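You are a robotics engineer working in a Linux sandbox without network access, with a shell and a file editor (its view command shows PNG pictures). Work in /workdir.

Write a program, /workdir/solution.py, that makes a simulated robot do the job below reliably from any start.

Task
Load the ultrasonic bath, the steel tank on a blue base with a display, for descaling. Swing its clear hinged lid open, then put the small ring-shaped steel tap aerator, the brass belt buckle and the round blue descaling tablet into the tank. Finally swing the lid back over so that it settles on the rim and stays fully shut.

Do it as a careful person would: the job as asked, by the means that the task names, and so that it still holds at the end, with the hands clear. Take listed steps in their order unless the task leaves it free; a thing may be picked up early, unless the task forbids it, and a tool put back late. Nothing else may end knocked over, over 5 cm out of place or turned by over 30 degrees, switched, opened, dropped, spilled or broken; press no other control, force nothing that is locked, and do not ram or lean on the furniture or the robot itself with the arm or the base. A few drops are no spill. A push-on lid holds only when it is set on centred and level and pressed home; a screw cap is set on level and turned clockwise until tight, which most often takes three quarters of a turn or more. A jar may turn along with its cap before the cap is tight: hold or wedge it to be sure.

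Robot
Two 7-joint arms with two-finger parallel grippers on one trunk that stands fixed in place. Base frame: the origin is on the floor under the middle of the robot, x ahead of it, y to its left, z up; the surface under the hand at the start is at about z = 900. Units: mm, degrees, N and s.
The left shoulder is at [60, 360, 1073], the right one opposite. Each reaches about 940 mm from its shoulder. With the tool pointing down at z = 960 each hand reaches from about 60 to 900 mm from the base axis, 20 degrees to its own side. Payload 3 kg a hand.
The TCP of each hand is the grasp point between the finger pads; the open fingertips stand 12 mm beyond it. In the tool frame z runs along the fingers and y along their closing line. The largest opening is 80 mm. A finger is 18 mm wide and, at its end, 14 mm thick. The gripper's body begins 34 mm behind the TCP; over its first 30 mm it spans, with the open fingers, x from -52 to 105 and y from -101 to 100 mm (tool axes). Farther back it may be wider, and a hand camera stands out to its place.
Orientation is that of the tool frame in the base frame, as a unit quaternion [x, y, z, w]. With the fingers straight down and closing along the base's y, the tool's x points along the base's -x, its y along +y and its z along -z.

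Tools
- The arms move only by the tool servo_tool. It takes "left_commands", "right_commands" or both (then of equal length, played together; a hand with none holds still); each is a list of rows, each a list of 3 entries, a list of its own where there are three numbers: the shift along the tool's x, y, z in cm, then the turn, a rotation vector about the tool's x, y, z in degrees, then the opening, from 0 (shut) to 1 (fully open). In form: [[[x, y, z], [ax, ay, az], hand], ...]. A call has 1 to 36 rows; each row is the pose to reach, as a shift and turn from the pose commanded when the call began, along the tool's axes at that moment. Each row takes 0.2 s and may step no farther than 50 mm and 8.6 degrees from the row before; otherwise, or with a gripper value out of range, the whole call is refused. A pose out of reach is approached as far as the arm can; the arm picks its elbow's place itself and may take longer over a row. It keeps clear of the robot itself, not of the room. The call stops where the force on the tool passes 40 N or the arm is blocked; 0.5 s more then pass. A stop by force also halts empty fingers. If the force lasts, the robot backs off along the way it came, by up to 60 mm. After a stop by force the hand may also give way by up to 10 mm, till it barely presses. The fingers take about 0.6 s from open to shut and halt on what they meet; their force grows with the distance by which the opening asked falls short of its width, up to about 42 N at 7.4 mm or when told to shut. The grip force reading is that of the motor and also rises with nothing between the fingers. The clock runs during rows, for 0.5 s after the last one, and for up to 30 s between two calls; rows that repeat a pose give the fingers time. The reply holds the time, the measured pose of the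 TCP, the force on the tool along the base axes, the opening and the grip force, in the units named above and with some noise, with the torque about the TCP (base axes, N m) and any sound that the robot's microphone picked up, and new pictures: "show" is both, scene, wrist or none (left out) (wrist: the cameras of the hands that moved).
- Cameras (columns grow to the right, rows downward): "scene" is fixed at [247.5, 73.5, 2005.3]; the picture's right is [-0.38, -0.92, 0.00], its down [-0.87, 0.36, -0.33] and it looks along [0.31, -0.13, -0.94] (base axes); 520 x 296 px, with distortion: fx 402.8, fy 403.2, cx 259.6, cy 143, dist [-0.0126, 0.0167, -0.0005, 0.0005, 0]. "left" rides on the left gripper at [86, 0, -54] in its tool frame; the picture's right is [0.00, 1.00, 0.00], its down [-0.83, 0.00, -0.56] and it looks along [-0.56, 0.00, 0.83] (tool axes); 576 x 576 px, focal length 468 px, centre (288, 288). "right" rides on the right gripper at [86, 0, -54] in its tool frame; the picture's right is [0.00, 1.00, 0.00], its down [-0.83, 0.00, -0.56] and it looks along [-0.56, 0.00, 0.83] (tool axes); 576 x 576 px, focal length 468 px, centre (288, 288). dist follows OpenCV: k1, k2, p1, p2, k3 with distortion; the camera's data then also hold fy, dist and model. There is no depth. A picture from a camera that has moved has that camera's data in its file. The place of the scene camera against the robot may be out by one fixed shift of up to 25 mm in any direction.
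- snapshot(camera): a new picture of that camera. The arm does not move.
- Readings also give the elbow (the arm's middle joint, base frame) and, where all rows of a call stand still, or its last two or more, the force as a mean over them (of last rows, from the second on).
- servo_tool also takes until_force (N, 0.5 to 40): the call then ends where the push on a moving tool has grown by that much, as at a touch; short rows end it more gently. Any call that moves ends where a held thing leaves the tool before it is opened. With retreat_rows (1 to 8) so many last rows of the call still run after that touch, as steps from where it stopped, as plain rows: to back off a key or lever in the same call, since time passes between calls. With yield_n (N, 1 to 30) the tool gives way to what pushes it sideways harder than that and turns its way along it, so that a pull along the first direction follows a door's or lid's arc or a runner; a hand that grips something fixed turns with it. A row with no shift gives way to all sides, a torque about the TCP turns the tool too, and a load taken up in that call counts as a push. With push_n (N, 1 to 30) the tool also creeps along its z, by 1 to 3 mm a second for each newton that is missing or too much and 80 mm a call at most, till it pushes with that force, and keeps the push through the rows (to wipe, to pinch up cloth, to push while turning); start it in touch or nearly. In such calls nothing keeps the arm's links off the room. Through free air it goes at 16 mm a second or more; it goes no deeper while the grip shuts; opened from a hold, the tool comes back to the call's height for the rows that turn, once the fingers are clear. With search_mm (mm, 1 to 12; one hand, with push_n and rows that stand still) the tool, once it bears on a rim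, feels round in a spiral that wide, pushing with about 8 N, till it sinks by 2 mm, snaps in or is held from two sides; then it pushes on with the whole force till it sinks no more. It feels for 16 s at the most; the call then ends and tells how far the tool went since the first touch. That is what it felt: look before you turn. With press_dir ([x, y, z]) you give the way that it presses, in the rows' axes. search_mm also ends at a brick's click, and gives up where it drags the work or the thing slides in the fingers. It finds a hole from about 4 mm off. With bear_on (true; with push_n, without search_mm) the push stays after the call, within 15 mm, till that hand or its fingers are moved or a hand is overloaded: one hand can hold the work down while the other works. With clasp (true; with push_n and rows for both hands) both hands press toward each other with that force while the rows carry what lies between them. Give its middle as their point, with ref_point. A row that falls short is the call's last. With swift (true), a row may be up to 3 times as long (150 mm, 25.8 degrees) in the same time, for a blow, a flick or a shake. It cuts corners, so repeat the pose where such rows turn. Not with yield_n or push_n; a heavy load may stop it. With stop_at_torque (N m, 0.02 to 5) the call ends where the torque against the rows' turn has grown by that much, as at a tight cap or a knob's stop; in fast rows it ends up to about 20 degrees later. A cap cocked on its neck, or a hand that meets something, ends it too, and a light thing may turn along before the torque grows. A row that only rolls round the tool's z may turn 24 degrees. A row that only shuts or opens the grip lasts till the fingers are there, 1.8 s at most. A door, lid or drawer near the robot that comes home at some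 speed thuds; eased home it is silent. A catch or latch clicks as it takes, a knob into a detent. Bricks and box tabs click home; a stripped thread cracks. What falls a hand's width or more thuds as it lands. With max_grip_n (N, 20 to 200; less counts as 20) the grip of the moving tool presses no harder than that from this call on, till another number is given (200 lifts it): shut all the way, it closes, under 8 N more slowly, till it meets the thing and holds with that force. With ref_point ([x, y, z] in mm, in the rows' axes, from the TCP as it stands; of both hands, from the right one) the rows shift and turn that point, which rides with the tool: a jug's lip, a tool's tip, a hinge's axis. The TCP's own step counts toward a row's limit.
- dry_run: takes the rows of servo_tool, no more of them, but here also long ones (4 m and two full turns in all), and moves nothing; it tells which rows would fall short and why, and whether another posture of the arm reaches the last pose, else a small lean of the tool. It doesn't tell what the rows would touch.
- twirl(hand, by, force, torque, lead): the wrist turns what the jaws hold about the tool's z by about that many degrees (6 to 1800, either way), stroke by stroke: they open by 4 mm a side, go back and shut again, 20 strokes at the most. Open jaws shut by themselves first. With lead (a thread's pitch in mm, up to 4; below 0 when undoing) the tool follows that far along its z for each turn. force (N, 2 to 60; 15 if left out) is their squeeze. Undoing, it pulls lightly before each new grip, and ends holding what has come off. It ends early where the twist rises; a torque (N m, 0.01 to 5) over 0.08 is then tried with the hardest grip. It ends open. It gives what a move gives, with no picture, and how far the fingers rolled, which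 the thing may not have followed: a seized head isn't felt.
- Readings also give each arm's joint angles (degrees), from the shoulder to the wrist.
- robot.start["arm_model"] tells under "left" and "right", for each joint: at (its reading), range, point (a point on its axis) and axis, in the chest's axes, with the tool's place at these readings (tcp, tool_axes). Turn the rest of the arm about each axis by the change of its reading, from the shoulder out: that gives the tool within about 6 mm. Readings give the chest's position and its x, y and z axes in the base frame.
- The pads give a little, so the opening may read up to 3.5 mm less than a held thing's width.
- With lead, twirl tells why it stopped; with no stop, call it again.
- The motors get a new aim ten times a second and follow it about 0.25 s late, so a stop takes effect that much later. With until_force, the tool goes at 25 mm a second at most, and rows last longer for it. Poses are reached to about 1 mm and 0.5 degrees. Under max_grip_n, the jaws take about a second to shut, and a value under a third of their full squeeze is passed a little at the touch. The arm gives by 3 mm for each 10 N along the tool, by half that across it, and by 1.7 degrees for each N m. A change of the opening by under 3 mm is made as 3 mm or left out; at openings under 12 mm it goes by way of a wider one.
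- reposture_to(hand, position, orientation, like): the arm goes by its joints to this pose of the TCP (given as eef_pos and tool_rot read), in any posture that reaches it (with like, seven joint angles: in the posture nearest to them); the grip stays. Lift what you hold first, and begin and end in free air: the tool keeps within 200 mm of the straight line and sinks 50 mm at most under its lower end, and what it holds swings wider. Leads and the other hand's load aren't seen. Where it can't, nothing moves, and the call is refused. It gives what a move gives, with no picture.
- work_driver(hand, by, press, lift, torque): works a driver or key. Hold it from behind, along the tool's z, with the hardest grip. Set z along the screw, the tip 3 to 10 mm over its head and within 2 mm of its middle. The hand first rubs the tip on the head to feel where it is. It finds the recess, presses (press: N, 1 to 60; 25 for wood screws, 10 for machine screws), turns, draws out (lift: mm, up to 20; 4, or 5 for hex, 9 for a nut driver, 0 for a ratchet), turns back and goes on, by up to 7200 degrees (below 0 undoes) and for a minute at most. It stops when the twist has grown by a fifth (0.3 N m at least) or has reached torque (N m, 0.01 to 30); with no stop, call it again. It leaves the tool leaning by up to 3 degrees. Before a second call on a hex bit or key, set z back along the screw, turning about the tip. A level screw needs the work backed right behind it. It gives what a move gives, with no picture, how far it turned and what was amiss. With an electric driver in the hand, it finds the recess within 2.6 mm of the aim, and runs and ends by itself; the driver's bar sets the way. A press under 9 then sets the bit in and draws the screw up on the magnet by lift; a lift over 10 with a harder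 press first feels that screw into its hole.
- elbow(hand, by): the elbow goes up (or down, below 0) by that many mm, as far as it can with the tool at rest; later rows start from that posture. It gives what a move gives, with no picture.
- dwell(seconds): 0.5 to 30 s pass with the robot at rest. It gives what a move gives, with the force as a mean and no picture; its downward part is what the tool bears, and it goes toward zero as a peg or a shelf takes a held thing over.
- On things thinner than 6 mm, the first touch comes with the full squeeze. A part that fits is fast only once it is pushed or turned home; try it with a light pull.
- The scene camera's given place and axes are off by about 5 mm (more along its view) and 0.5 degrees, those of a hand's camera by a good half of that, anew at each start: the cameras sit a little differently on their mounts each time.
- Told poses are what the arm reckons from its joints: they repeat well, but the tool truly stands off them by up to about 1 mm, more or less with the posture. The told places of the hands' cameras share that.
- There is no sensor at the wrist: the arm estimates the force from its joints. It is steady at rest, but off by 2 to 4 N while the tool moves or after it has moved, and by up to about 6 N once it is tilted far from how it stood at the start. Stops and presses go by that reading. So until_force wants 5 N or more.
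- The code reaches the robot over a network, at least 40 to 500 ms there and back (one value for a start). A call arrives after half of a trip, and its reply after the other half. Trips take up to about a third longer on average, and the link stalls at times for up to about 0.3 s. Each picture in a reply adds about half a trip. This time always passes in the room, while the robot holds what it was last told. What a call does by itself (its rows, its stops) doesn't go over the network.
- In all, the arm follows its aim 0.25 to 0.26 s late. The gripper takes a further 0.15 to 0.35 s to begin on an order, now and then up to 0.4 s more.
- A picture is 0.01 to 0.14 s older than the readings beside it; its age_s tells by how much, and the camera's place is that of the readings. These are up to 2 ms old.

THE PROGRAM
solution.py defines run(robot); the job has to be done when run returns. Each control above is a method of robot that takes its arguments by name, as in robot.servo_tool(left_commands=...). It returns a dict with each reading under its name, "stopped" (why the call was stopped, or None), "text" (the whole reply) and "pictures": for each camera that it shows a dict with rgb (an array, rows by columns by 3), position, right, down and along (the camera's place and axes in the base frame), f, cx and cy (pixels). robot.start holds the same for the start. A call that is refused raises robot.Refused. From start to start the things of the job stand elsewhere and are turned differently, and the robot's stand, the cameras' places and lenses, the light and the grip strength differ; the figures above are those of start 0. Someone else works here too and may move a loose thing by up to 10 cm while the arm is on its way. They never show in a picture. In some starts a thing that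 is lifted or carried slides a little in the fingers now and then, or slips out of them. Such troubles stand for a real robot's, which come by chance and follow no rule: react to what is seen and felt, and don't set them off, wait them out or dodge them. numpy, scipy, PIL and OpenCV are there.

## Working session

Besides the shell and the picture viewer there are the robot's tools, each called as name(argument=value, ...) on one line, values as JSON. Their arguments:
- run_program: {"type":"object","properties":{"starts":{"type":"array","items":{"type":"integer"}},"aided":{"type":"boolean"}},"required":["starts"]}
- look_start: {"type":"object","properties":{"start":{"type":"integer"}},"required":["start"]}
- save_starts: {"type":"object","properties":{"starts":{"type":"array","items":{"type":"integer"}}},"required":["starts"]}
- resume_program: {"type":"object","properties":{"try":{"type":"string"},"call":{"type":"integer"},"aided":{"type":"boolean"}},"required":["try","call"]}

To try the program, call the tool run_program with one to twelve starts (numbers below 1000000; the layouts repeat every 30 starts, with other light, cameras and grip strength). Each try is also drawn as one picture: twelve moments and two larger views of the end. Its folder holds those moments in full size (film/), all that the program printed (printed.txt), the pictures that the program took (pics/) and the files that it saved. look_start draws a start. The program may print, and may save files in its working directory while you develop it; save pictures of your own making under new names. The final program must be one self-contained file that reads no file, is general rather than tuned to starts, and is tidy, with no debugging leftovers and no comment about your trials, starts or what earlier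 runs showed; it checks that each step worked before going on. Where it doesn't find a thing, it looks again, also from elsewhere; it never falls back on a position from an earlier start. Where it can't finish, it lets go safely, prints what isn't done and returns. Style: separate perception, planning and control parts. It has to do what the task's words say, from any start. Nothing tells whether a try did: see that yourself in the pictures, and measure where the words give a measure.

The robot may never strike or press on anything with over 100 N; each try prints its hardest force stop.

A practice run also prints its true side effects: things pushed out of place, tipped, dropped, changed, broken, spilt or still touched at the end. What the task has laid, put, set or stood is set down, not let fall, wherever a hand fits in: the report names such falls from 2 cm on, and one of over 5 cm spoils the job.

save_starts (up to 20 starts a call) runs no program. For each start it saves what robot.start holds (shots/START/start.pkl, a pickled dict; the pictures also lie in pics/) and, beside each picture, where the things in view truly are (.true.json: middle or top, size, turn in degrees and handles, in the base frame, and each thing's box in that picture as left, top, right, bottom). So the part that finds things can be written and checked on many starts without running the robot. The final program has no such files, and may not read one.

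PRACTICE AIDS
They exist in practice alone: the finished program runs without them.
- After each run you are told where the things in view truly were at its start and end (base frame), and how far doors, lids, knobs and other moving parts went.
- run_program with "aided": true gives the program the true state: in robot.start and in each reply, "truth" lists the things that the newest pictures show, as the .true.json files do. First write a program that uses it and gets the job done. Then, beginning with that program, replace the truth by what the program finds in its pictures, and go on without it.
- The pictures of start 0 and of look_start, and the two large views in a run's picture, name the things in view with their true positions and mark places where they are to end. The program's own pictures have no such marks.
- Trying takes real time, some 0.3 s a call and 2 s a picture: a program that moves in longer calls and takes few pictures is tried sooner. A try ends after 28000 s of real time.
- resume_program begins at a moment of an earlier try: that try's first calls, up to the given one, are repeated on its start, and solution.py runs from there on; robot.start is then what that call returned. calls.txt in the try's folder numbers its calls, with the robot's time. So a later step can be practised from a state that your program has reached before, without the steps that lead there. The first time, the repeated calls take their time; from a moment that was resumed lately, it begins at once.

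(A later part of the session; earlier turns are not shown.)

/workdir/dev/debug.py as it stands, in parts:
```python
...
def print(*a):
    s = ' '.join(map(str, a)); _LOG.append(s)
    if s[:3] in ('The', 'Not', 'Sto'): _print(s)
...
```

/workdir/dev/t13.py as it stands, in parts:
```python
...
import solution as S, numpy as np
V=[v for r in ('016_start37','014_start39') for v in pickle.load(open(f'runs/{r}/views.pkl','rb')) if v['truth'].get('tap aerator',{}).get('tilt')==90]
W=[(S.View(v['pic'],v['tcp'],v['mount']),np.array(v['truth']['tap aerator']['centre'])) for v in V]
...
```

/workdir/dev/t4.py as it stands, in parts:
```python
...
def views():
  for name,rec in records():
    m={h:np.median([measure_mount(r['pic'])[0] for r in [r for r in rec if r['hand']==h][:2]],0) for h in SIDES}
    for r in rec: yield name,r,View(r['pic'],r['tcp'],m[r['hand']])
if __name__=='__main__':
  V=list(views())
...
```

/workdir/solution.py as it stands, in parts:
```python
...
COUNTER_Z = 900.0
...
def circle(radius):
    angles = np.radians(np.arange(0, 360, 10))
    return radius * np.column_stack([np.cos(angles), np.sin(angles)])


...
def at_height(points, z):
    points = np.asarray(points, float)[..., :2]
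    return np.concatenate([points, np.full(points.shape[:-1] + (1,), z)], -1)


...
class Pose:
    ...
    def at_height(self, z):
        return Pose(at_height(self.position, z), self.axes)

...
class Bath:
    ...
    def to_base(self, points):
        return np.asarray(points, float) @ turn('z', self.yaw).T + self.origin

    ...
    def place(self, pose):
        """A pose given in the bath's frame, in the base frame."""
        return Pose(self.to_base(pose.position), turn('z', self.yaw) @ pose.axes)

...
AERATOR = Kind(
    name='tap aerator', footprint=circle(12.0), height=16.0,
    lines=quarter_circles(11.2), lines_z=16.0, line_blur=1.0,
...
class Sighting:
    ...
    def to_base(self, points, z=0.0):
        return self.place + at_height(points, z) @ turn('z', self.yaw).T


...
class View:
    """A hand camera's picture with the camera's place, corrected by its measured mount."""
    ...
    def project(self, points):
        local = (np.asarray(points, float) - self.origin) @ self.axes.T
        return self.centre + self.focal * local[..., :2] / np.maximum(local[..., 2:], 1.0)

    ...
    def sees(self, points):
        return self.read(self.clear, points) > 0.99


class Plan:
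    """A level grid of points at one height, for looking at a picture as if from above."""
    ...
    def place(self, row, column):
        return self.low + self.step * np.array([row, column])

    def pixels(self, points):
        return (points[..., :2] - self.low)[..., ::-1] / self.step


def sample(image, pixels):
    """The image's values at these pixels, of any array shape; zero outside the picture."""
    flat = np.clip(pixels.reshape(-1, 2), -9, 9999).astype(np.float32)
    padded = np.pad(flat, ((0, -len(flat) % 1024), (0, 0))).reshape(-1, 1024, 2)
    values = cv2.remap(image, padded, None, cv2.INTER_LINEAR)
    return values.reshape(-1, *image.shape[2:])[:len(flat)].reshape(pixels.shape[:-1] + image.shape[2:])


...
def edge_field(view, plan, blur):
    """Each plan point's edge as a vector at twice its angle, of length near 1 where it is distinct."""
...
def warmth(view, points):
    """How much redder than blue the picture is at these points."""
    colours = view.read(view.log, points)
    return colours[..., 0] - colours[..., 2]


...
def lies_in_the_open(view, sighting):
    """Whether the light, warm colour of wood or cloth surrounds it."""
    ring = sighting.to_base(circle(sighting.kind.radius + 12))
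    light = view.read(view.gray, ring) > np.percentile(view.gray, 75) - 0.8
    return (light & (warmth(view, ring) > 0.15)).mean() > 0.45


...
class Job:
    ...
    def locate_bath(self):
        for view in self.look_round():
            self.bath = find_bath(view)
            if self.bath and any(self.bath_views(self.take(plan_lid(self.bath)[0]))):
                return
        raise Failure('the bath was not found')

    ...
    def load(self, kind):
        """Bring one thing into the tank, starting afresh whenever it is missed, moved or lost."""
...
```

```bash
cd /workdir; cat > dev/t14.py <<'E'
import sys,pickle,dataclasses,glob,cv2; sys.path.insert(0,'.')
import solution as S, numpy as np
from solution import *
def find_lumps(view, kind, low, high):
    plan = Plan(low, high, COUNTER_Z + kind.height / 2, 1.0)
    warm = (100 * cv2.GaussianBlur(warmth(view, plan.points), (0, 0), 1.0) + 50).clip(0, 255).astype(np.uint8)
    cold = (cv2.medianBlur(warm, 81) > warm + 14.0).astype(np.uint8)
    cold = cv2.morphologyEx(cold, cv2.MORPH_CLOSE, np.ones((7, 7)))
    edges = np.linalg.norm(edge_field(view, plan, 1.0), axis=-1)
    found = []
    for contour in cv2.findContours(cold, cv2.RETR_EXTERNAL, cv2.CHAIN_APPROX_NONE)[0]:
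        (column, row), radius = cv2.minEnclosingCircle(contour)
        lump = Sighting(kind, at_height(plan.place(row, column), COUNTER_Z), 0.0, 0.0)
        if 0.6 < radius / kind.radius < 1.35:
            around = np.vstack([lump.to_base(circle(kind.radius + gap)) for gap in (9, 13, 17)])
            inside = np.vstack([lump.to_base(circle(kind.radius * k)) for k in (.2,.4,.6,.8)])
            lump.score = (sample(edges, plan.pixels(inside)).mean(), sample(edges, plan.pixels(around)).mean(), radius, cv2.contourArea(contour)/radius**2/np.pi)
            if view.sees(at_height(around,911)).all() and lies_in_the_open(view,lump): found.append(lump)
    return found
k=dataclasses.replace(S.AERATOR,footprint=circle(14.5),height=22)
if __name__=='__main__':
  np.set_printoptions(precision=2,suppress=True)
  T=[];F=[];miss=0
  for r in ['016_start37']+[d[5:] for d in glob.glob('runs/01[24]_*')]:
    for i,v in enumerate(pickle.load(open(f'runs/{r}/views.pkl','rb'))):
        t=v['truth'].get('tap aerator'); 
        if not t or not ('locate' in v['tag'] or 'pick' in v['tag'] or r[:3]=='016') or 'bath_views' in v['tag']: continue
        if r=='012_start33' and i>20: continue
        w=View(v['pic'],v['tcp'],v['mount']); c=np.array(t['centre'])
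        L=find_lumps(w,k,(180,-620),(1050,620)); hit=[s for s in L if np.linalg.norm(s.place[:2]-c[:2])<12]
        if t['tilt']==90 and w.sees(c):
            if hit: T.append((*hit[0].score,np.linalg.norm(hit[0].place[:2]-c[:2])))
            else: print('miss',r,i,w.project(c).round())
        F+=[(*s.score,*s.place[:2],r[4:],i) for s in L if s not in hit] if 0 else [(*s.score,*s.place[:2],r[4:],i) for s in L if np.linalg.norm(s.place[:2]-c[:2])>=12]
  T=np.array(T); print(len(T),'min',T.min(0),'max',T.max(0))
  print(len(F))
  for f in sorted(F,key=lambda f:f[1]-f[0])[:12]: print(np.array(f[:6]),f[6:])
E
python dev/t14.py
```

```text
miss 014_start39 9 [69. 51.]
24 min [0.55 0.09 9.86 0.56 0.41] max [ 0.76  0.19 17.1   0.75  4.22]
389
[   0.8     0.27   14.08    0.09  908.5  -199.  ] ('start33', 5)
[  0.81   0.29  18.51   0.09 396.5  408.5 ] ('start36', 1)
[  0.81   0.31  13.83   0.22 946.5  159.  ] ('start37', 21)
[  0.77   0.3   11.51   0.18 492.5   92.5 ] ('start39', 12)
[  0.84   0.38  18.36   0.05 565.   245.  ] ('start43', 6)
[  0.62   0.16  14.53   0.05 438.5  187.  ] ('start37', 0)
[   0.78    0.32    9.96    0.18  354.   -144.5 ] ('start42', 0)
[   0.83    0.37    9.01    0.02  677.   -121.5 ] ('start42', 13)
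[  0.62   0.16  12.04   0.05 442.   188.  ] ('start37', 6)
[   0.77    0.31    9.85    0.16  353.   -145.  ] ('start42', 5)
[  0.83   0.37  19.3    0.15 891.5  213.5 ] ('start41', 8)
[  0.83   0.37  18.82   0.15 936.   123.5 ] ('start42', 9)
```

```bash
cd /workdir && ls && wc -l src/* && cat src/a_head.py src/b_perc1.py
```

```text
dev
pics
runs
shots
solution.py
src
src_v1
start0
view
  194 src/a_head.py
  173 src/b_perc1.py
  126 src/c_perc2.py
  185 src/d_plan.py
  105 src/e_ctrl.py
  301 src/f_job.py
 1084 total
"""Load the ultrasonic bath: open its lid, put three things in, and shut the lid again.

Parts: geometry (the known shapes), perception (pictures to places), planning (places to
hand poses), control (poses to motions) and the job that strings them together.
Units are mm, degrees and N, in the robot's base frame unless stated otherwise.
"""
import contextlib
import itertools
import math
from dataclasses import dataclass

import cv2
import numpy as np
from scipy.spatial.transform import Rotation


# ======================================================================================
# Geometry
# ======================================================================================

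COUNTER_Z = 900.0
SIDES = {'left': 1.0, 'right': -1.0}
UP = np.array([0.0, 0.0, 1.0])
TOOL_DOWN = np.diag([-1.0, 1.0, -1.0])

# The hand, in its tool frame. The camera's axes are its right, down and viewing directions.
FULL_OPENING = 80.0
TIP_BEYOND_TCP = 12.0
CAMERA_PLACE = np.array([86.0, 0.0, -54.0])
CAMERA_AXES = np.array([[0.0, 1.0, 0.0], [-0.827, 0.0, -0.562], [-0.562, 0.0, 0.827]])
PAD_OUTLINE = np.array([
    (9.1, 49.5, -6.4), (8.9, 49.5, 7.7), (8.6, 49.5, 9.3), (6.3, 40.3, 11.0),
    (2.3, 40.3, 11.7), (2.0, 40.3, 9.7), (-2.0, 40.0, 11.0), (-5.5, 40.0, 10.7),
    (-7.7, 40.0, 8.3), (-8.4, 40.0, 5.0), (-4.8, 40.0, 0.5), (-8.8, 40.3, 0.5),
    (-8.7, 40.3, -6.0), (-8.8, 48.6, -6.3), (8.7, 48.6, -6.1)])

# The bath, in its own frame: origin on the counter under the tank's middle, x to the hinge.
TANK_FLOOR, TANK_RIM = 54.0, 136.0
TANK_INSIDE, TANK_OUTSIDE, TANK_CORNER = (66.0, 92.0), (70.0, 96.0), 21.0
BASE_MIDDLE, BASE_HALF, BASE_TOP = (-14.0, 0.0), (100.0, 105.0), 50.0
PANEL_X, PANEL_Z = -97.0, 46.0
HINGE = np.array([76.0, 0.0, 146.0])
OPEN_LID_MIDDLE, OPEN_LID_HALF, OPEN_LID_TOP = (98.0, 0.0), (30.0, 103.0), 320.0
LID_STOP = 105.0

# The tab on the lid's front edge, from the hinge with the lid shut.
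TAB_WIDTH = 60.0
TAB_GRIP = np.array([-165.0, 0.0, -4.0])
TAB_CORNERS = np.array(list(itertools.product((-173.0, -146.0), (-29.5, 29.5), (-7.0, -0.5))))


def turn(axis, degrees):
    return Rotation.from_euler(axis, degrees, degrees=True).as_matrix()


def tool_axes(yaw=0.0, tilt=0.0, roll=0.0):
    """A tool pointing down, its fingers rolled to the left, tilted ahead, then yawed."""
    return turn('z', yaw) @ turn('y', -tilt) @ turn('x', roll) @ TOOL_DOWN


def grid(*axes):
    return np.stack(np.meshgrid(*axes, indexing='ij'), -1).reshape(-1, len(axes))


def outline_points(corners, spacing=1.0):
    """Points along a closed polygon, and the direction of the polygon at each."""
    corners, points, directions = np.asarray(corners, float), [], []
    for a, b in zip(corners, np.roll(corners, -1, 0)):
        count = max(1, round(np.linalg.norm(b - a) / spacing))
        points += [a + (b - a) * (k + 0.5) / count for k in range(count)]
        directions += [(b - a) / np.linalg.norm(b - a)] * count
    return np.array(points), np.array(directions)


def circle(radius):
    angles = np.radians(np.arange(0, 360, 10))
    return radius * np.column_stack([np.cos(angles), np.sin(angles)])


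def rounded_square(half, corner):
    arcs = circle(corner) @ turn('z', 5.0)[:2, :2]
    return arcs + np.sign(arcs) * (half - corner)


def at_height(points, z):
    points = np.asarray(points, float)[..., :2]
    return np.concatenate([points, np.full(points.shape[:-1] + (1,), z)], -1)


@dataclass
class Pose:
    position: np.ndarray
    axes: np.ndarray

    def at_height(self, z):
        return Pose(at_height(self.position, z), self.axes)

    def backed(self, distance):
        return Pose(self.position - distance * self.axes[:, 2], self.axes)


@dataclass
class Bath:
    x: float
    y: float
    yaw: float

    @property
    def origin(self):
        return np.array([self.x, self.y, COUNTER_Z])

    def to_base(self, points):
        return np.asarray(points, float) @ turn('z', self.yaw).T + self.origin

    def to_own(self, points):
        return (np.asarray(points, float) - self.origin) @ turn('z', self.yaw)

    def place(self, pose):
        """A pose given in the bath's frame, in the base frame."""
        return Pose(self.to_base(pose.position), turn('z', self.yaw) @ pose.axes)

    def on_lid(self, points, angle):
        """Points given from the hinge with the lid shut, in the base frame at this lid angle."""
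        return self.to_base(HINGE + np.asarray(points) @ turn('y', angle).T)

    def lid_angle(self, tab):
        """The lid's angle when its tab is gripped at this place."""
        x, _, z = self.to_own(tab) - HINGE
        return math.degrees(math.atan2(z, -x) - math.atan2(TAB_GRIP[2], -TAB_GRIP[0]))


@dataclass(eq=False)
class Kind:
    """What one of the things looks like from above, and how it is gripped."""
    name: str
    footprint: np.ndarray   # polygon round the whole thing
    height: float
    lines: list             # points and directions of each line that shows as an edge
    lines_z: float
    line_blur: float
    blue: bool
    yaws: range             # the turns that look different
    grips: dict             # its width between the fingers, by the hand's turn against it
    tip_gap: float          # fingertips over the counter while gripping; at 0 they feel for it
    grip_force: float

    @property
    def widths(self):
        return set(self.grips.values())

    @property
    def radius(self):
        return float(np.linalg.norm(self.footprint, axis=1).max())


def quarter_circles(radius):
    return list(zip(*(np.array_split(a, 4) for a in outline_points(circle(radius)))))


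def bars(*ends):
    return [outline_points(pair, 2.0) for pair in ends]


AERATOR = Kind(
    name='tap aerator', footprint=circle(12.0), height=16.0,
    lines=quarter_circles(11.2), lines_z=16.0, line_blur=1.0,
    blue=False, yaws=range(1), grips=dict.fromkeys(range(0, 90, 15), 24.0), tip_gap=3.5, grip_force=30.0)
BUCKLE = Kind(
    name='belt buckle', footprint=rounded_square(25.0, 13.0), height=10.0,
    lines=bars(*[[(-16, y), (16, y)] for y in (-22, 0, 22)], *[[(x, -18), (x, 18)] for x in (-20.5, 20.5)]),
    lines_z=4.0, line_blur=1.5,
    blue=False, yaws=range(0, 180, 10), grips={0: 48.0, 32: 60.0, 45: 60.0, 58: 60.0}, tip_gap=0.0, grip_force=40.0)
TABLET = Kind(
    name='descaling tablet', footprint=circle(19.0), height=16.0,
    lines=quarter_circles(18.5), lines_z=12.0, line_blur=1.0,
    blue=True, yaws=range(1), grips=dict.fromkeys(range(0, 90, 15), 38.0), tip_gap=3.5, grip_force=30.0)
KINDS = (AERATOR, BUCKLE, TABLET)


@dataclass
class Sighting:
    kind: Kind
    place: np.ndarray       # the middle of its foot
    yaw: float
    score: float

    def to_base(self, points, z=0.0):
        return self.place + at_height(points, z) @ turn('z', self.yaw).T


@dataclass
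class Grasp:
    pose: Pose
    width: float

# ======================================================================================
# Perception
# ======================================================================================

LIKELY_MATCH, GOOD_MATCH, SURE_MATCH = 0.35, 0.5, 0.6


class View:
    """A hand camera's picture with the camera's place, corrected by its measured mount."""

    def __init__(self, picture, tcp, mount):
        self.rgb = np.ascontiguousarray(picture['rgb'], np.uint8)
        self.focal = float(picture['f'])
        self.centre = np.array([picture['cx'], picture['cy']]) - 0.5
        told = np.array([picture['right'], picture['down'], picture['along']], float)
        tool = told.T @ CAMERA_AXES
        self.origin = np.asarray(tcp) + tool @ CAMERA_PLACE + mount[:3] @ told
        self.axes = turn('z', mount[3]) @ told
        self.log = np.log(self.rgb.astype(np.float32) + 8.0)
        self.gray = np.log(self.rgb.astype(np.float32).mean(-1) + 8.0)
        self.clear = np.zeros(self.gray.shape, np.float32)
        self.clear[2:-2, 2:-2] = 1.0
        self.clear[400:, :150] = self.clear[400:, -150:] = 0.0

    def project(self, points):
        local = (np.asarray(points, float) - self.origin) @ self.axes.T
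        return self.centre + self.focal * local[..., :2] / np.maximum(local[..., 2:], 1.0)

    def read(self, image, points):
        return sample(image, self.project(points))

    def sees(self, points):
        return self.read(self.clear, points) > 0.99


class Plan:
    """A level grid of points at one height, for looking at a picture as if from above."""

    def __init__(self, low, high, z, step):
        self.low, self.step = np.array(low, float), step
        xs, ys = (np.arange(low[k], high[k], step) for k in range(2))
        self.points = grid(xs, ys, [z]).reshape(len(xs), len(ys), 3)

    def place(self, row, column):
        return self.low + self.step * np.array([row, column])

    def pixels(self, points):
        return (points[..., :2] - self.low)[..., ::-1] / self.step


def sample(image, pixels):
    """The image's values at these pixels, of any array shape; zero outside the picture."""
    flat = np.clip(pixels.reshape(-1, 2), -9, 9999).astype(np.float32)
    padded = np.pad(flat, ((0, -len(flat) % 1024), (0, 0))).reshape(-1, 1024, 2)
    values = cv2.remap(image, padded, None, cv2.INTER_LINEAR)
    return values.reshape(-1, *image.shape[2:])[:len(flat)].reshape(pixels.shape[:-1] + image.shape[2:])


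def gradient(image, sigma):
    smooth = cv2.GaussianBlur(image, (0, 0), sigma)
    return np.stack([cv2.Sobel(smooth, cv2.CV_32F, 1, 0), cv2.Sobel(smooth, cv2.CV_32F, 0, 1)], -1) / 8


def climb(score, start, steps, rounds=4):
    """Maximise score (of an array of parameter rows) on ever finer grids round start."""
    best, steps = np.array(start, float), np.array(steps, float)
    offsets = grid(*[(-1, 0, 1)] * len(best))
    for _ in range(rounds):
        for _ in range(6):
            trials = best + offsets * steps
            values = score(trials)
            best = trials[np.argmax(values)]
            if not offsets[np.argmax(values)].any():
                break
        steps = steps / 2
    return best, float(values.max())


def measure_mount(picture):
    """The camera's offset on the hand (shift along its axes, roll), from the open pads' outline.

    Returns the offset and how well the outline fits, from 0 to 1."""
    gray = np.log(picture['rgb'].astype(np.float32).mean(-1) + 8.0)
    centre = np.array([picture['cx'], picture['cy']]) - 0.5
    points, normals = [], []
    for side in (1, -1):
        on_pad, along = outline_points((PAD_OUTLINE * [1, side, 1] - CAMERA_PLACE) @ CAMERA_AXES.T, 1.0)
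        way = along[:, :2] * on_pad[:, 2:] - on_pad[:, :2] * along[:, 2:]
        points.append(on_pad)
        normals.append(side * way[:, ::-1] * [-1, 1] / np.linalg.norm(way, axis=1, keepdims=True))
    points, normals = np.vstack(points), np.vstack(normals)

    def scorer(sigma):
        slope = gradient(gray, sigma)

        def score(mounts):
            local = points - mounts[:, None, :3]
            flat = (local[..., 0] + 1j * local[..., 1]) / local[..., 2] * np.exp(1j * np.radians(mounts[:, 3:]))
            pixels = centre + picture['f'] * np.stack([flat.real, flat.imag], -1)
            return np.tanh((sample(slope, pixels) * normals).sum(-1) * sigma / 0.2).mean(-1)
        return score

    shifts = np.arange(-9.0, 9.1, 1.0)
    trials = grid(shifts, shifts, np.arange(-8.0, 8.1, 2.0), [0.0])
    rough, _ = climb(scorer(3.0), trials[np.argmax(scorer(3.0)(trials))], (0.5, 0.5, 1.0, 0.4), 2)
    return climb(scorer(1.2), rough, (0.2, 0.2, 0.4, 0.2), 3)


def panel_pattern(x, y):
    """The brightness of the bath's control panel from above: two keys and a lit display."""
    x, y = np.abs(x - PANEL_X), np.abs(y)
    value = np.zeros(x.shape, np.float32)
    value[(x < 10) & (y < 25)] = -0.7
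    value[(x < 8) & (y < 19)] = 0.7
    value[(x < 10) & (np.abs(y - 70) < 12)] = 1.0
    return value, ((x < 15) & (y < 96)).astype(np.float32)


def find_bath(view, near=None):
    """The bath's place, from its control panel; None where that isn't seen."""
    if near is None:
        plan, yaws = Plan((300, -600), (1050, 600), COUNTER_Z + PANEL_Z, 3.0), np.arange(-40, 41, 5.0)
    else:
        middle = near.to_base((PANEL_X, 0, 0))[:2]
        plan, yaws = Plan(middle - 220, middle + 220, COUNTER_Z + PANEL_Z, 3.0), near.yaw + np.arange(-20, 21, 5.0)
    top = view.read(cv2.GaussianBlur(view.gray, (0, 0), 1.0), plan.points)
    blue = view.read(view.log[..., 2] - view.log[..., 0], plan.points)
    seen = view.sees(plan.points)
    best, guess = -1.0, None
    for yaw in yaws:
        half = np.abs(turn('z', yaw)[:2, :2]) @ (15, 96) // plan.step + 1
        offsets = grid(*[np.arange(-h, h + 1) * plan.step for h in half], [0.0]) @ turn('z', yaw)
        value, mask = (a.reshape((2 * half + 1).astype(int)) for a in panel_pattern(offsets[:, 0] + PANEL_X, offsets[:, 1]))
        value, mask = (value - value[mask > 0].mean()) * mask, mask / mask.sum()
        spread = cv2.filter2D(top * top, -1, mask) - cv2.filter2D(top, -1, mask) ** 2
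        match = cv2.filter2D(top, -1, value * mask) / np.sqrt((np.maximum(spread, 0) + 0.02) * (value ** 2 * mask).sum())
        match[(cv2.filter2D(seen.astype(np.float32), -1, mask) < 0.97) | (cv2.filter2D(blue, -1, mask) < 0)] = -1
        if match.max() > best:
            best, guess = match.max(), (*plan.place(*np.unravel_index(match.argmax(), match.shape)), yaw)
    return fit_panel(view, guess) if best > 0.45 else None


def fit_panel(view, guess):
    """Refine the panel's middle and yaw by the outlines of its keys and of its display."""
    points, normals = [], []
    for middle, half, sign in ((70, 11.5, 1), (-70, 11.5, 1), (0, 25, -1)):
        box = np.array([(-1, -1, 0), (1, -1, 0), (1, 1, 0), (-1, 1, 0)]) * (9.7, half, 0)
        edge, along = outline_points(box, 1.5)
        inward = np.cross(UP, along)
        height = 44.0 + 4.0 * (sign > 0) * (inward[:, 0] < 0.5)
        points.append(edge + (0, middle, 0) + np.outer(height, UP))
        normals.append(sign * inward)
    points, normals = np.vstack(points), np.vstack(normals)

    def scorer(sigma):
        slope = gradient(view.gray, sigma)

        def score(poses):
            turns = turn('z', poses[:, 2:]).transpose(0, 2, 1)
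            placed = points @ turns + at_height(poses, COUNTER_Z)[:, None]
            pixels = view.project(placed)
            across = view.project(placed + normals @ turns) - pixels
            across /= np.linalg.norm(across, axis=-1, keepdims=True)
            return np.tanh((sample(slope, pixels) * across).sum(-1) * sigma / 0.3).mean(-1)
        return score

    trials = guess + grid(np.arange(-6, 6.1, 1.5), np.arange(-4.5, 4.6, 1.5), np.arange(-7.5, 7.6, 1.5))
    rough, _ = climb(scorer(2.0), trials[np.argmax(scorer(2.0)(trials))], (1.0, 1.0, 1.0), 2)
    (x, y, yaw), _ = climb(scorer(1.0), rough, (0.5, 0.5, 0.5))
    middle = np.array([x, y, 0]) - turn('z', yaw) @ (PANEL_X, 0, 0)
    return Bath(float(middle[0]), float(middle[1]), float(yaw))
```

```bash
cd /workdir && cat src/c_perc2.py src/d_plan.py
```

```text
def measure_lid(view, bath):
    """The lid's angle, from the outline of its dark tab; None where the tab isn't seen."""
    red = cv2.GaussianBlur(view.log[..., 0], (0, 0), 1.0)
    angles, scores = np.arange(-3.0, LID_STOP + 4.0, 0.25), []
    for angle in angles:
        corners = bath.on_lid(TAB_CORNERS, angle)
        hull = cv2.convexHull(view.project(corners).clip(-300, 900).astype(np.float32))[:, 0]
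        if len(hull) < 3 or not view.sees(corners.mean(0)):
            scores.append(0.0)
            continue
        edge, along = outline_points(hull, 4.0)
        outward = along[:, ::-1] * [1, -1] * view.focal / np.linalg.norm(corners.mean(0) - view.origin)
        reach = np.array([1.0, 2.0, 3.5])[:, None, None] * outward
        contrast = (sample(red, edge + reach) - sample(red, edge - reach)) * sample(view.clear, edge + reach)
        scores.append(np.tanh(contrast / 0.25).mean())
    return float(angles[np.argmax(scores)]) if max(scores) > SURE_MATCH else None


def edge_field(view, plan, blur):
    """Each plan point's edge as a vector at twice its angle, of length near 1 where it is distinct."""
    colours = view.read(view.log, plan.points)
    gray = colours.mean(-1)
    slopes = [gradient(c, 0.8) for c in [gray] + [2.0 * (colours[..., k] - gray) for k in range(3)]]
    doubled = sum(np.dstack([s[..., 1] ** 2 - s[..., 0] ** 2, 2 * s[..., 0] * s[..., 1]]) for s in slopes)
    energy = sum((s ** 2).sum(-1) for s in slopes)
    doubled, energy = (cv2.GaussianBlur(a, (0, 0), blur) for a in (doubled, energy))
    seen = cv2.erode(view.sees(plan.points).astype(np.uint8), np.ones((7, 7)))
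    return doubled * (seen / (energy + 0.025 ** 2))[..., None]


def doubled_normals(along):
    """What the edge field holds on lines that run in these directions."""
    x, y = along[..., 0], along[..., 1]
    return np.stack([y * y - x * x, -2 * x * y], -1)


def correlate_lines(edges, kind, yaw):
    """How well the edges fit the kind's lines on average, with the thing at each plan point."""
    points, along = (np.vstack(parts) @ turn('z', yaw)[:2, :2].T for parts in zip(*kind.lines))
    half = int(np.abs(points).max()) + 2
    kernel = np.zeros((2 * half + 1, 2 * half + 1, 2), np.float32)
    np.add.at(kernel, tuple((np.round(points).astype(int) + half).T), doubled_normals(along) / len(points))
    return sum(cv2.filter2D(edges[..., k], -1, kernel[..., k]) for k in range(2))


def fit_lines(edges, plan, kind, guess):
    """Refine a place and yaw. The score, up to 1, is high only where every line is there."""
    def score(poses):
        turns = turn('z', poses[:, 2:])[:, :2, :2].transpose(0, 2, 1)
        fits = [(sample(edges, plan.pixels(points @ turns + poses[:, None, :2]))
                 * doubled_normals(along @ turns)).sum(-1).mean(-1) for points, along in kind.lines]
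        return (np.mean(fits, 0) + np.min(fits, 0)) / 2
    return climb(score, guess, (1.0, 1.0, 2.0 if len(kind.yaws) > 1 else 0.0), 2)


def match_shape(view, kind, low, high, z):
    """The places in this range, on a surface at height z, that may show the kind; best first."""
    plan = Plan(low, high, z + kind.lines_z, 1.0)
    edges = edge_field(view, plan, kind.line_blur)
    fits = np.array([correlate_lines(edges, kind, yaw) for yaw in kind.yaws])
    best = fits.max(0)
    found = []
    for row, column in np.argwhere((best == cv2.dilate(best, np.ones((25, 25)))) & (best > LIKELY_MATCH)):
        guess = (*plan.place(row, column), kind.yaws[fits[:, row, column].argmax()])
        (x, y, yaw), score = fit_lines(edges, plan, kind, guess)
        found.append(Sighting(kind, np.array([x, y, z]), yaw, score))
    return sorted((s for s in found if s.score > LIKELY_MATCH and has_its_colour(view, s)), key=lambda s: -s.score)


def warmth(view, points):
    """How much redder than blue the picture is at these points."""
    colours = view.read(view.log, points)
    return colours[..., 0] - colours[..., 2]


def has_its_colour(view, sighting):
    """Bright light bleaches the pale blue, so next to none is asked of a near perfect outline."""
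    middle = sighting.to_base(circle(8.0), sighting.kind.lines_z)
    return not sighting.kind.blue or np.median(warmth(view, middle)) < (0.1 if sighting.score > 0.8 else -0.08)


def lies_in_the_open(view, sighting):
    """Whether the light, warm colour of wood or cloth surrounds it."""
    ring = sighting.to_base(circle(sighting.kind.radius + 12))
    light = view.read(view.gray, ring) > np.percentile(view.gray, 75) - 0.8
    return (light & (warmth(view, ring) > 0.15)).mean() > 0.45


def find_on_counter(view, kind, near=None):
    low, high = ((180, -620), (1050, 620)) if near is None else (near[:2] - 170, near[:2] + 170)
    return [s for s in match_shape(view, kind, low, high, COUNTER_Z) if lies_in_the_open(view, s)]


def find_in_tank(view, kind, bath):
    middle = bath.origin[:2]
    found = match_shape(view, kind, middle - 130, middle + 130, COUNTER_Z + TANK_FLOOR)
    inside = (s for s in found if (np.abs(bath.to_own(s.place)[:2]) < np.subtract(TANK_INSIDE, 6)).all())
    return next((s for s in inside if s.score > GOOD_MATCH), None)


def still_there(before, after):
    """Whether two sightings show the same thing in the same place."""
    turned = abs((after.yaw - before.yaw + 45) % 90 - 45)
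    return after.score > GOOD_MATCH and np.linalg.norm(after.place - before.place) < 6.0 and turned < 8.0


class Clutter:
    """Where the counter round a thing is not bare wood."""

    def __init__(self, view, thing):
        self.plan = Plan(thing.place[:2] - 170, thing.place[:2] + 170, COUNTER_Z, 1.0)
        red, green, blue = view.read(cv2.GaussianBlur(view.log, (0, 0), 1.5), self.plan.points).transpose(2, 0, 1)
        wood = (np.abs(red - green - 0.18) < 0.13) & (np.abs(green - blue - 0.25) < 0.2)
        edgy = np.linalg.norm(edge_field(view, self.plan, 1.5), axis=-1) > 0.75
        taken = ((edgy | ~wood) & view.sees(self.plan.points)).astype(np.uint8)
        foot, top = (thing.to_base(thing.kind.footprint, z) for z in (0.0, thing.kind.height))
        behind = view.origin + (top - view.origin) * (COUNTER_Z - view.origin[2]) / (top[0, 2] - view.origin[2])
        own = cv2.convexHull(self.plan.pixels(np.vstack([foot, behind])).astype(np.int32))
        cv2.fillConvexPoly(taken, own, 0)
        cv2.polylines(taken, [own], True, 0, 11)
        self.taken = cv2.GaussianBlur(taken.astype(np.float32), (0, 0), 3.0)

    def under(self, points):
        return sample(self.taken, self.plan.pixels(points))


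# ======================================================================================
# Planning
# ======================================================================================

SHOULDER = np.array([60.0, 360.0, 1073.0])
WRIST_BEHIND_TCP, WRIST_OFFSET, ARM_REACH = 207.0, 88.0, 714.0
TRAVEL_Z, ENTRY_Z, HOVER_Z = 1120.0, 1078.0, 985.0
PORCH_X = -70.0         # in the bath's frame; short of it, a hand turns freely beside the open lid
GRIP_PLAY, RELEASE_PLAY = 20.0, 8.0
LONGEST_FALL = 40.0
SHUT_TILT = 65.0        # of the hand at the shut lid's tab; the flatter, the less the tab has to pivot
TANK_SPOTS = {AERATOR: (-34, 52), BUCKLE: (-14, -40), TABLET: (4, 40)}

# Hand, place and tilt of the looks that cover the counter; the first three show most of it.
OVERVIEWS = (
    ('right', (430, -200, 1330), -12), ('left', (430, 170, 1330), -12), ('left', (460, 30, 1330), 3),
    ('left', (400, 60, 1250), -28), ('left', (600, 250, 1200), 0), ('left', (450, 430, 1280), -12),
    ('right', (400, -250, 1250), -28), ('right', (560, -220, 1250), 3), ('right', (450, -450, 1280), -12))


def box_points(low, high, spacing=5.0):
    axes = [np.linspace(a, b, math.ceil((b - a) / spacing) + 1) for a, b in zip(low, high)]
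    points = grid(*axes)
    return points[((points == low) | (points == high)).any(1)]


def hand_points(opening):
    """Points over the hand and the wrist, in the tool frame."""
    gap = opening / 2
    finger = np.vstack([box_points((-9, gap, -12), (9, gap + 14, 8)), box_points((-6, gap, 8), (6, gap + 14, 12)),
                        box_points((-10, gap, -34), (10, gap + 26, -12))])
    camera = outline_points([(102, 0, -55), (115, 0, -74), (91, 0, -89), (32, 0, -100), (78, 0, -70)], 5.0)[0]
    return np.vstack([
        finger, finger * (1, -1, 1), camera + (0, 14, 0), camera, camera - (0, 14, 0),
        box_points((-22, -101, -150), (22, 101, -34), 7.0), box_points((-52, -17, -88), (-22, 17, -44), 7.0),
        *(at_height(circle(48), z) for z in range(-210, -99, 22))])


def shoulder(hand):
    return SHOULDER * (1, SIDES[hand], 1)


def within_reach(hand, pose):
    way = pose.backed(WRIST_BEHIND_TCP).position - shoulder(hand)
    along = way @ pose.axes[:, 2]
    return math.hypot(along, math.sqrt(max(way @ way - along ** 2, 0)) - WRIST_OFFSET) <= ARM_REACH


def leaned_into_reach(hand, pose):
    """The pose with the wrist leaned back toward the robot as far as its reach calls for."""
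    leaned = [Pose(pose.position, turn('y', -tilt) @ pose.axes) for tilt in range(0, 41, 5)]
    return next((p for p in leaned if within_reach(hand, p)), leaned[-1])


def hands_by_nearness(*places):
    return sorted(SIDES, key=lambda hand: sum(np.linalg.norm(p - shoulder(hand)) for p in places))


def room_below(points, bath, margin, contents=()):
    """How far these points can sink before one comes within the margin of the open bath."""
    own = bath.to_own(points)

    def over(middle, half, grow, corner=0.0):
        beyond = np.abs(own[:, :2] - middle) - half + corner
        return np.linalg.norm(beyond.clip(0), axis=1) + beyond.max(1).clip(max=0) - corner < grow

    top = np.zeros(len(own))
    top[over(BASE_MIDDLE, BASE_HALF, margin)] = BASE_TOP + margin
    top[over((0, 0), TANK_OUTSIDE, margin, TANK_CORNER)] = TANK_RIM + margin / 2
    top[over((0, 0), TANK_INSIDE, -margin, TANK_CORNER)] = TANK_FLOOR
    top[over(OPEN_LID_MIDDLE, OPEN_LID_HALF, margin)] = OPEN_LID_TOP
    for thing in contents:
        above = np.linalg.norm(points[:, :2] - thing.place[:2], axis=1) < thing.kind.radius + margin
        top[above] = top[above].clip(TANK_FLOOR + thing.kind.height)
    return float((own[:, 2] - top).min())


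def parked(hand):
    return Pose(np.array([390.0, 400.0 * SIDES[hand], 1250.0]), TOOL_DOWN)


def short_of_lid(bath, pose):
    """The pose at travelling height, drawn back to where the hand may turn."""
    x, y, _ = bath.to_own(pose.position)
    return Pose(at_height(bath.to_base((min(x, PORCH_X), y, 0)), TRAVEL_Z), pose.axes)


def look_at_thing(bath, place):
    return short_of_lid(bath, Pose(np.array([max(place[0] - 75, 270), place[1], 0]), TOOL_DOWN))


def looks_at_bath(bath):
    """A close look at the panel and the shut lid, and a wider one that takes in the open lid too."""
    return [Pose(bath.to_base((-165, 0, 235)), tool_axes(bath.yaw)),
            Pose(bath.to_base((-200, 0, 400)), tool_axes(bath.yaw, 14))]


def look_into_tank(bath, side):
    """From one side, so that the front wall hides none of the floor."""
    return Pose(bath.to_base((-50, 12 * side, 235)), tool_axes(bath.yaw - 85 * side))


def tab_pose(bath, angle, open_tilt):
    """The hand that pinches the tab by its two ends, between which the tab can pivot."""
    tilt = SHUT_TILT + (open_tilt - SHUT_TILT) * angle / LID_STOP
    return Pose(bath.on_lid(TAB_GRIP, angle), tool_axes(bath.yaw, tilt)).backed(1.0)


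def tab_arc(bath, start, end, open_tilt, step):
    angles = np.linspace(start, end, math.ceil(abs(end - start) / step) + 1)
    return [tab_pose(bath, angle, open_tilt) for angle in angles]


def plan_lid(bath):
    """The hand for the lid, and the least tilt with which it reaches the tab all along its arc."""
    hand = hands_by_nearness(bath.origin)[0]
    for tilt in range(50, 86, 5):
        if all(within_reach(hand, pose) for pose in tab_arc(bath, 0.0, LID_STOP, tilt, 15.0)):
            break
    return hand, tilt


def plan_grasps(hand, thing, bath, clutter):
    """Ways of gripping the thing that keep clear of the bath; those over the least clutter first."""
    kind = thing.kind
    position = thing.place + (TIP_BEYOND_TCP + kind.tip_gap) * UP
    shapes = {width: hand_points(width + GRIP_PLAY) for width in kind.widths}
    ranked = []
    for (skew, width), quarter, tilt in itertools.product(kind.grips.items(), range(4), (0, -10, 10, -20, 20)):
        yaw = (thing.yaw + skew + 90 * quarter + 180) % 360 - 180
        pose = Pose(position, tool_axes(yaw, tilt))
        points = position + shapes[width] @ pose.axes.T
        if abs(yaw) > 135 or not within_reach(hand, pose) or room_below(points, bath, 7.0) < -1.5:
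            continue
        height, taken = points[:, 2] - COUNTER_Z, clutter.under(points)
        crowding = sum(weight * taken[height < limit].mean() for limit, weight in ((18, 100), (56, 25), (150, 5)))
        snug = room_below(points, bath, 15.0) < -1.5
        cost = crowding + 3 * snug + 0.02 * abs(yaw) + 0.4 * abs(tilt) + 0.8 * (width - min(kind.widths))
        ranked.append((cost, Grasp(pose, width)))
    return best_first(ranked)


def plan_deposits(hand, thing, grasp, bath, contents):
    """Poses, in the bath's frame, that bring the gripped thing down on a free part of the tank's floor.

    The hand is wider than the tank, so it dips in rolled to one side. Best first."""
    kind = thing.kind
    load = np.vstack([thing.to_base(kind.footprint, z) for z in (0.0, kind.height)])
    load = (load - grasp.pose.position) @ grasp.pose.axes
    shape = np.vstack([load, hand_points(grasp.width + RELEASE_PLAY)])
    ranked = []
    for x, y, roll, tilt, side in itertools.product(
            range(-34, 3, 9), range(30, 55, 6), range(15, 28, 3), (0, 6, 12, 20), (1, -1)):
        own = Pose(np.array([x, side * y, 0.0]), tool_axes(0.0, tilt, side * roll))
        pose = bath.place(own)
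        if not within_reach(hand, pose.at_height(ENTRY_Z)):
            continue
        own = own.at_height(-room_below(pose.position + shape @ pose.axes.T, bath, 3.0, contents))
        middle = own.position + own.axes @ load.mean(0)
        gaps = [math.dist(middle[:2], bath.to_own(other.place)[:2]) - kind.radius - other.kind.radius
                for other in contents]
        fall = middle[2] - kind.height / 2 - TANK_FLOOR
        if fall < LONGEST_FALL:
            astray = math.dist((x, side * y), TANK_SPOTS[kind])
            ranked.append((fall + sum(max(0, 8 - gap) for gap in gaps) + 0.1 * astray, own))
    return best_first(ranked)


def way_in(bath, deposit):
    """The path over the front wall, just clear of the rim, and down to a little over the deposit."""
    entry = bath.place(deposit).at_height(ENTRY_Z)
    before_wall = bath.to_base((-115.0, deposit.position[1], 0.0))
    return [Pose(at_height(before_wall, ENTRY_Z), entry.axes), entry,
            entry.at_height(COUNTER_Z + deposit.position[2] + 22.0)]


def best_first(ranked):
    return [choice for _, choice in sorted(ranked, key=lambda entry: entry[0])]


def alike(a, b, degrees):
    swing = Rotation.from_matrix(a.axes.T @ b.axes).magnitude()
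    return np.linalg.norm(a.position - b.position) < 8.0 and swing < math.radians(degrees)
```

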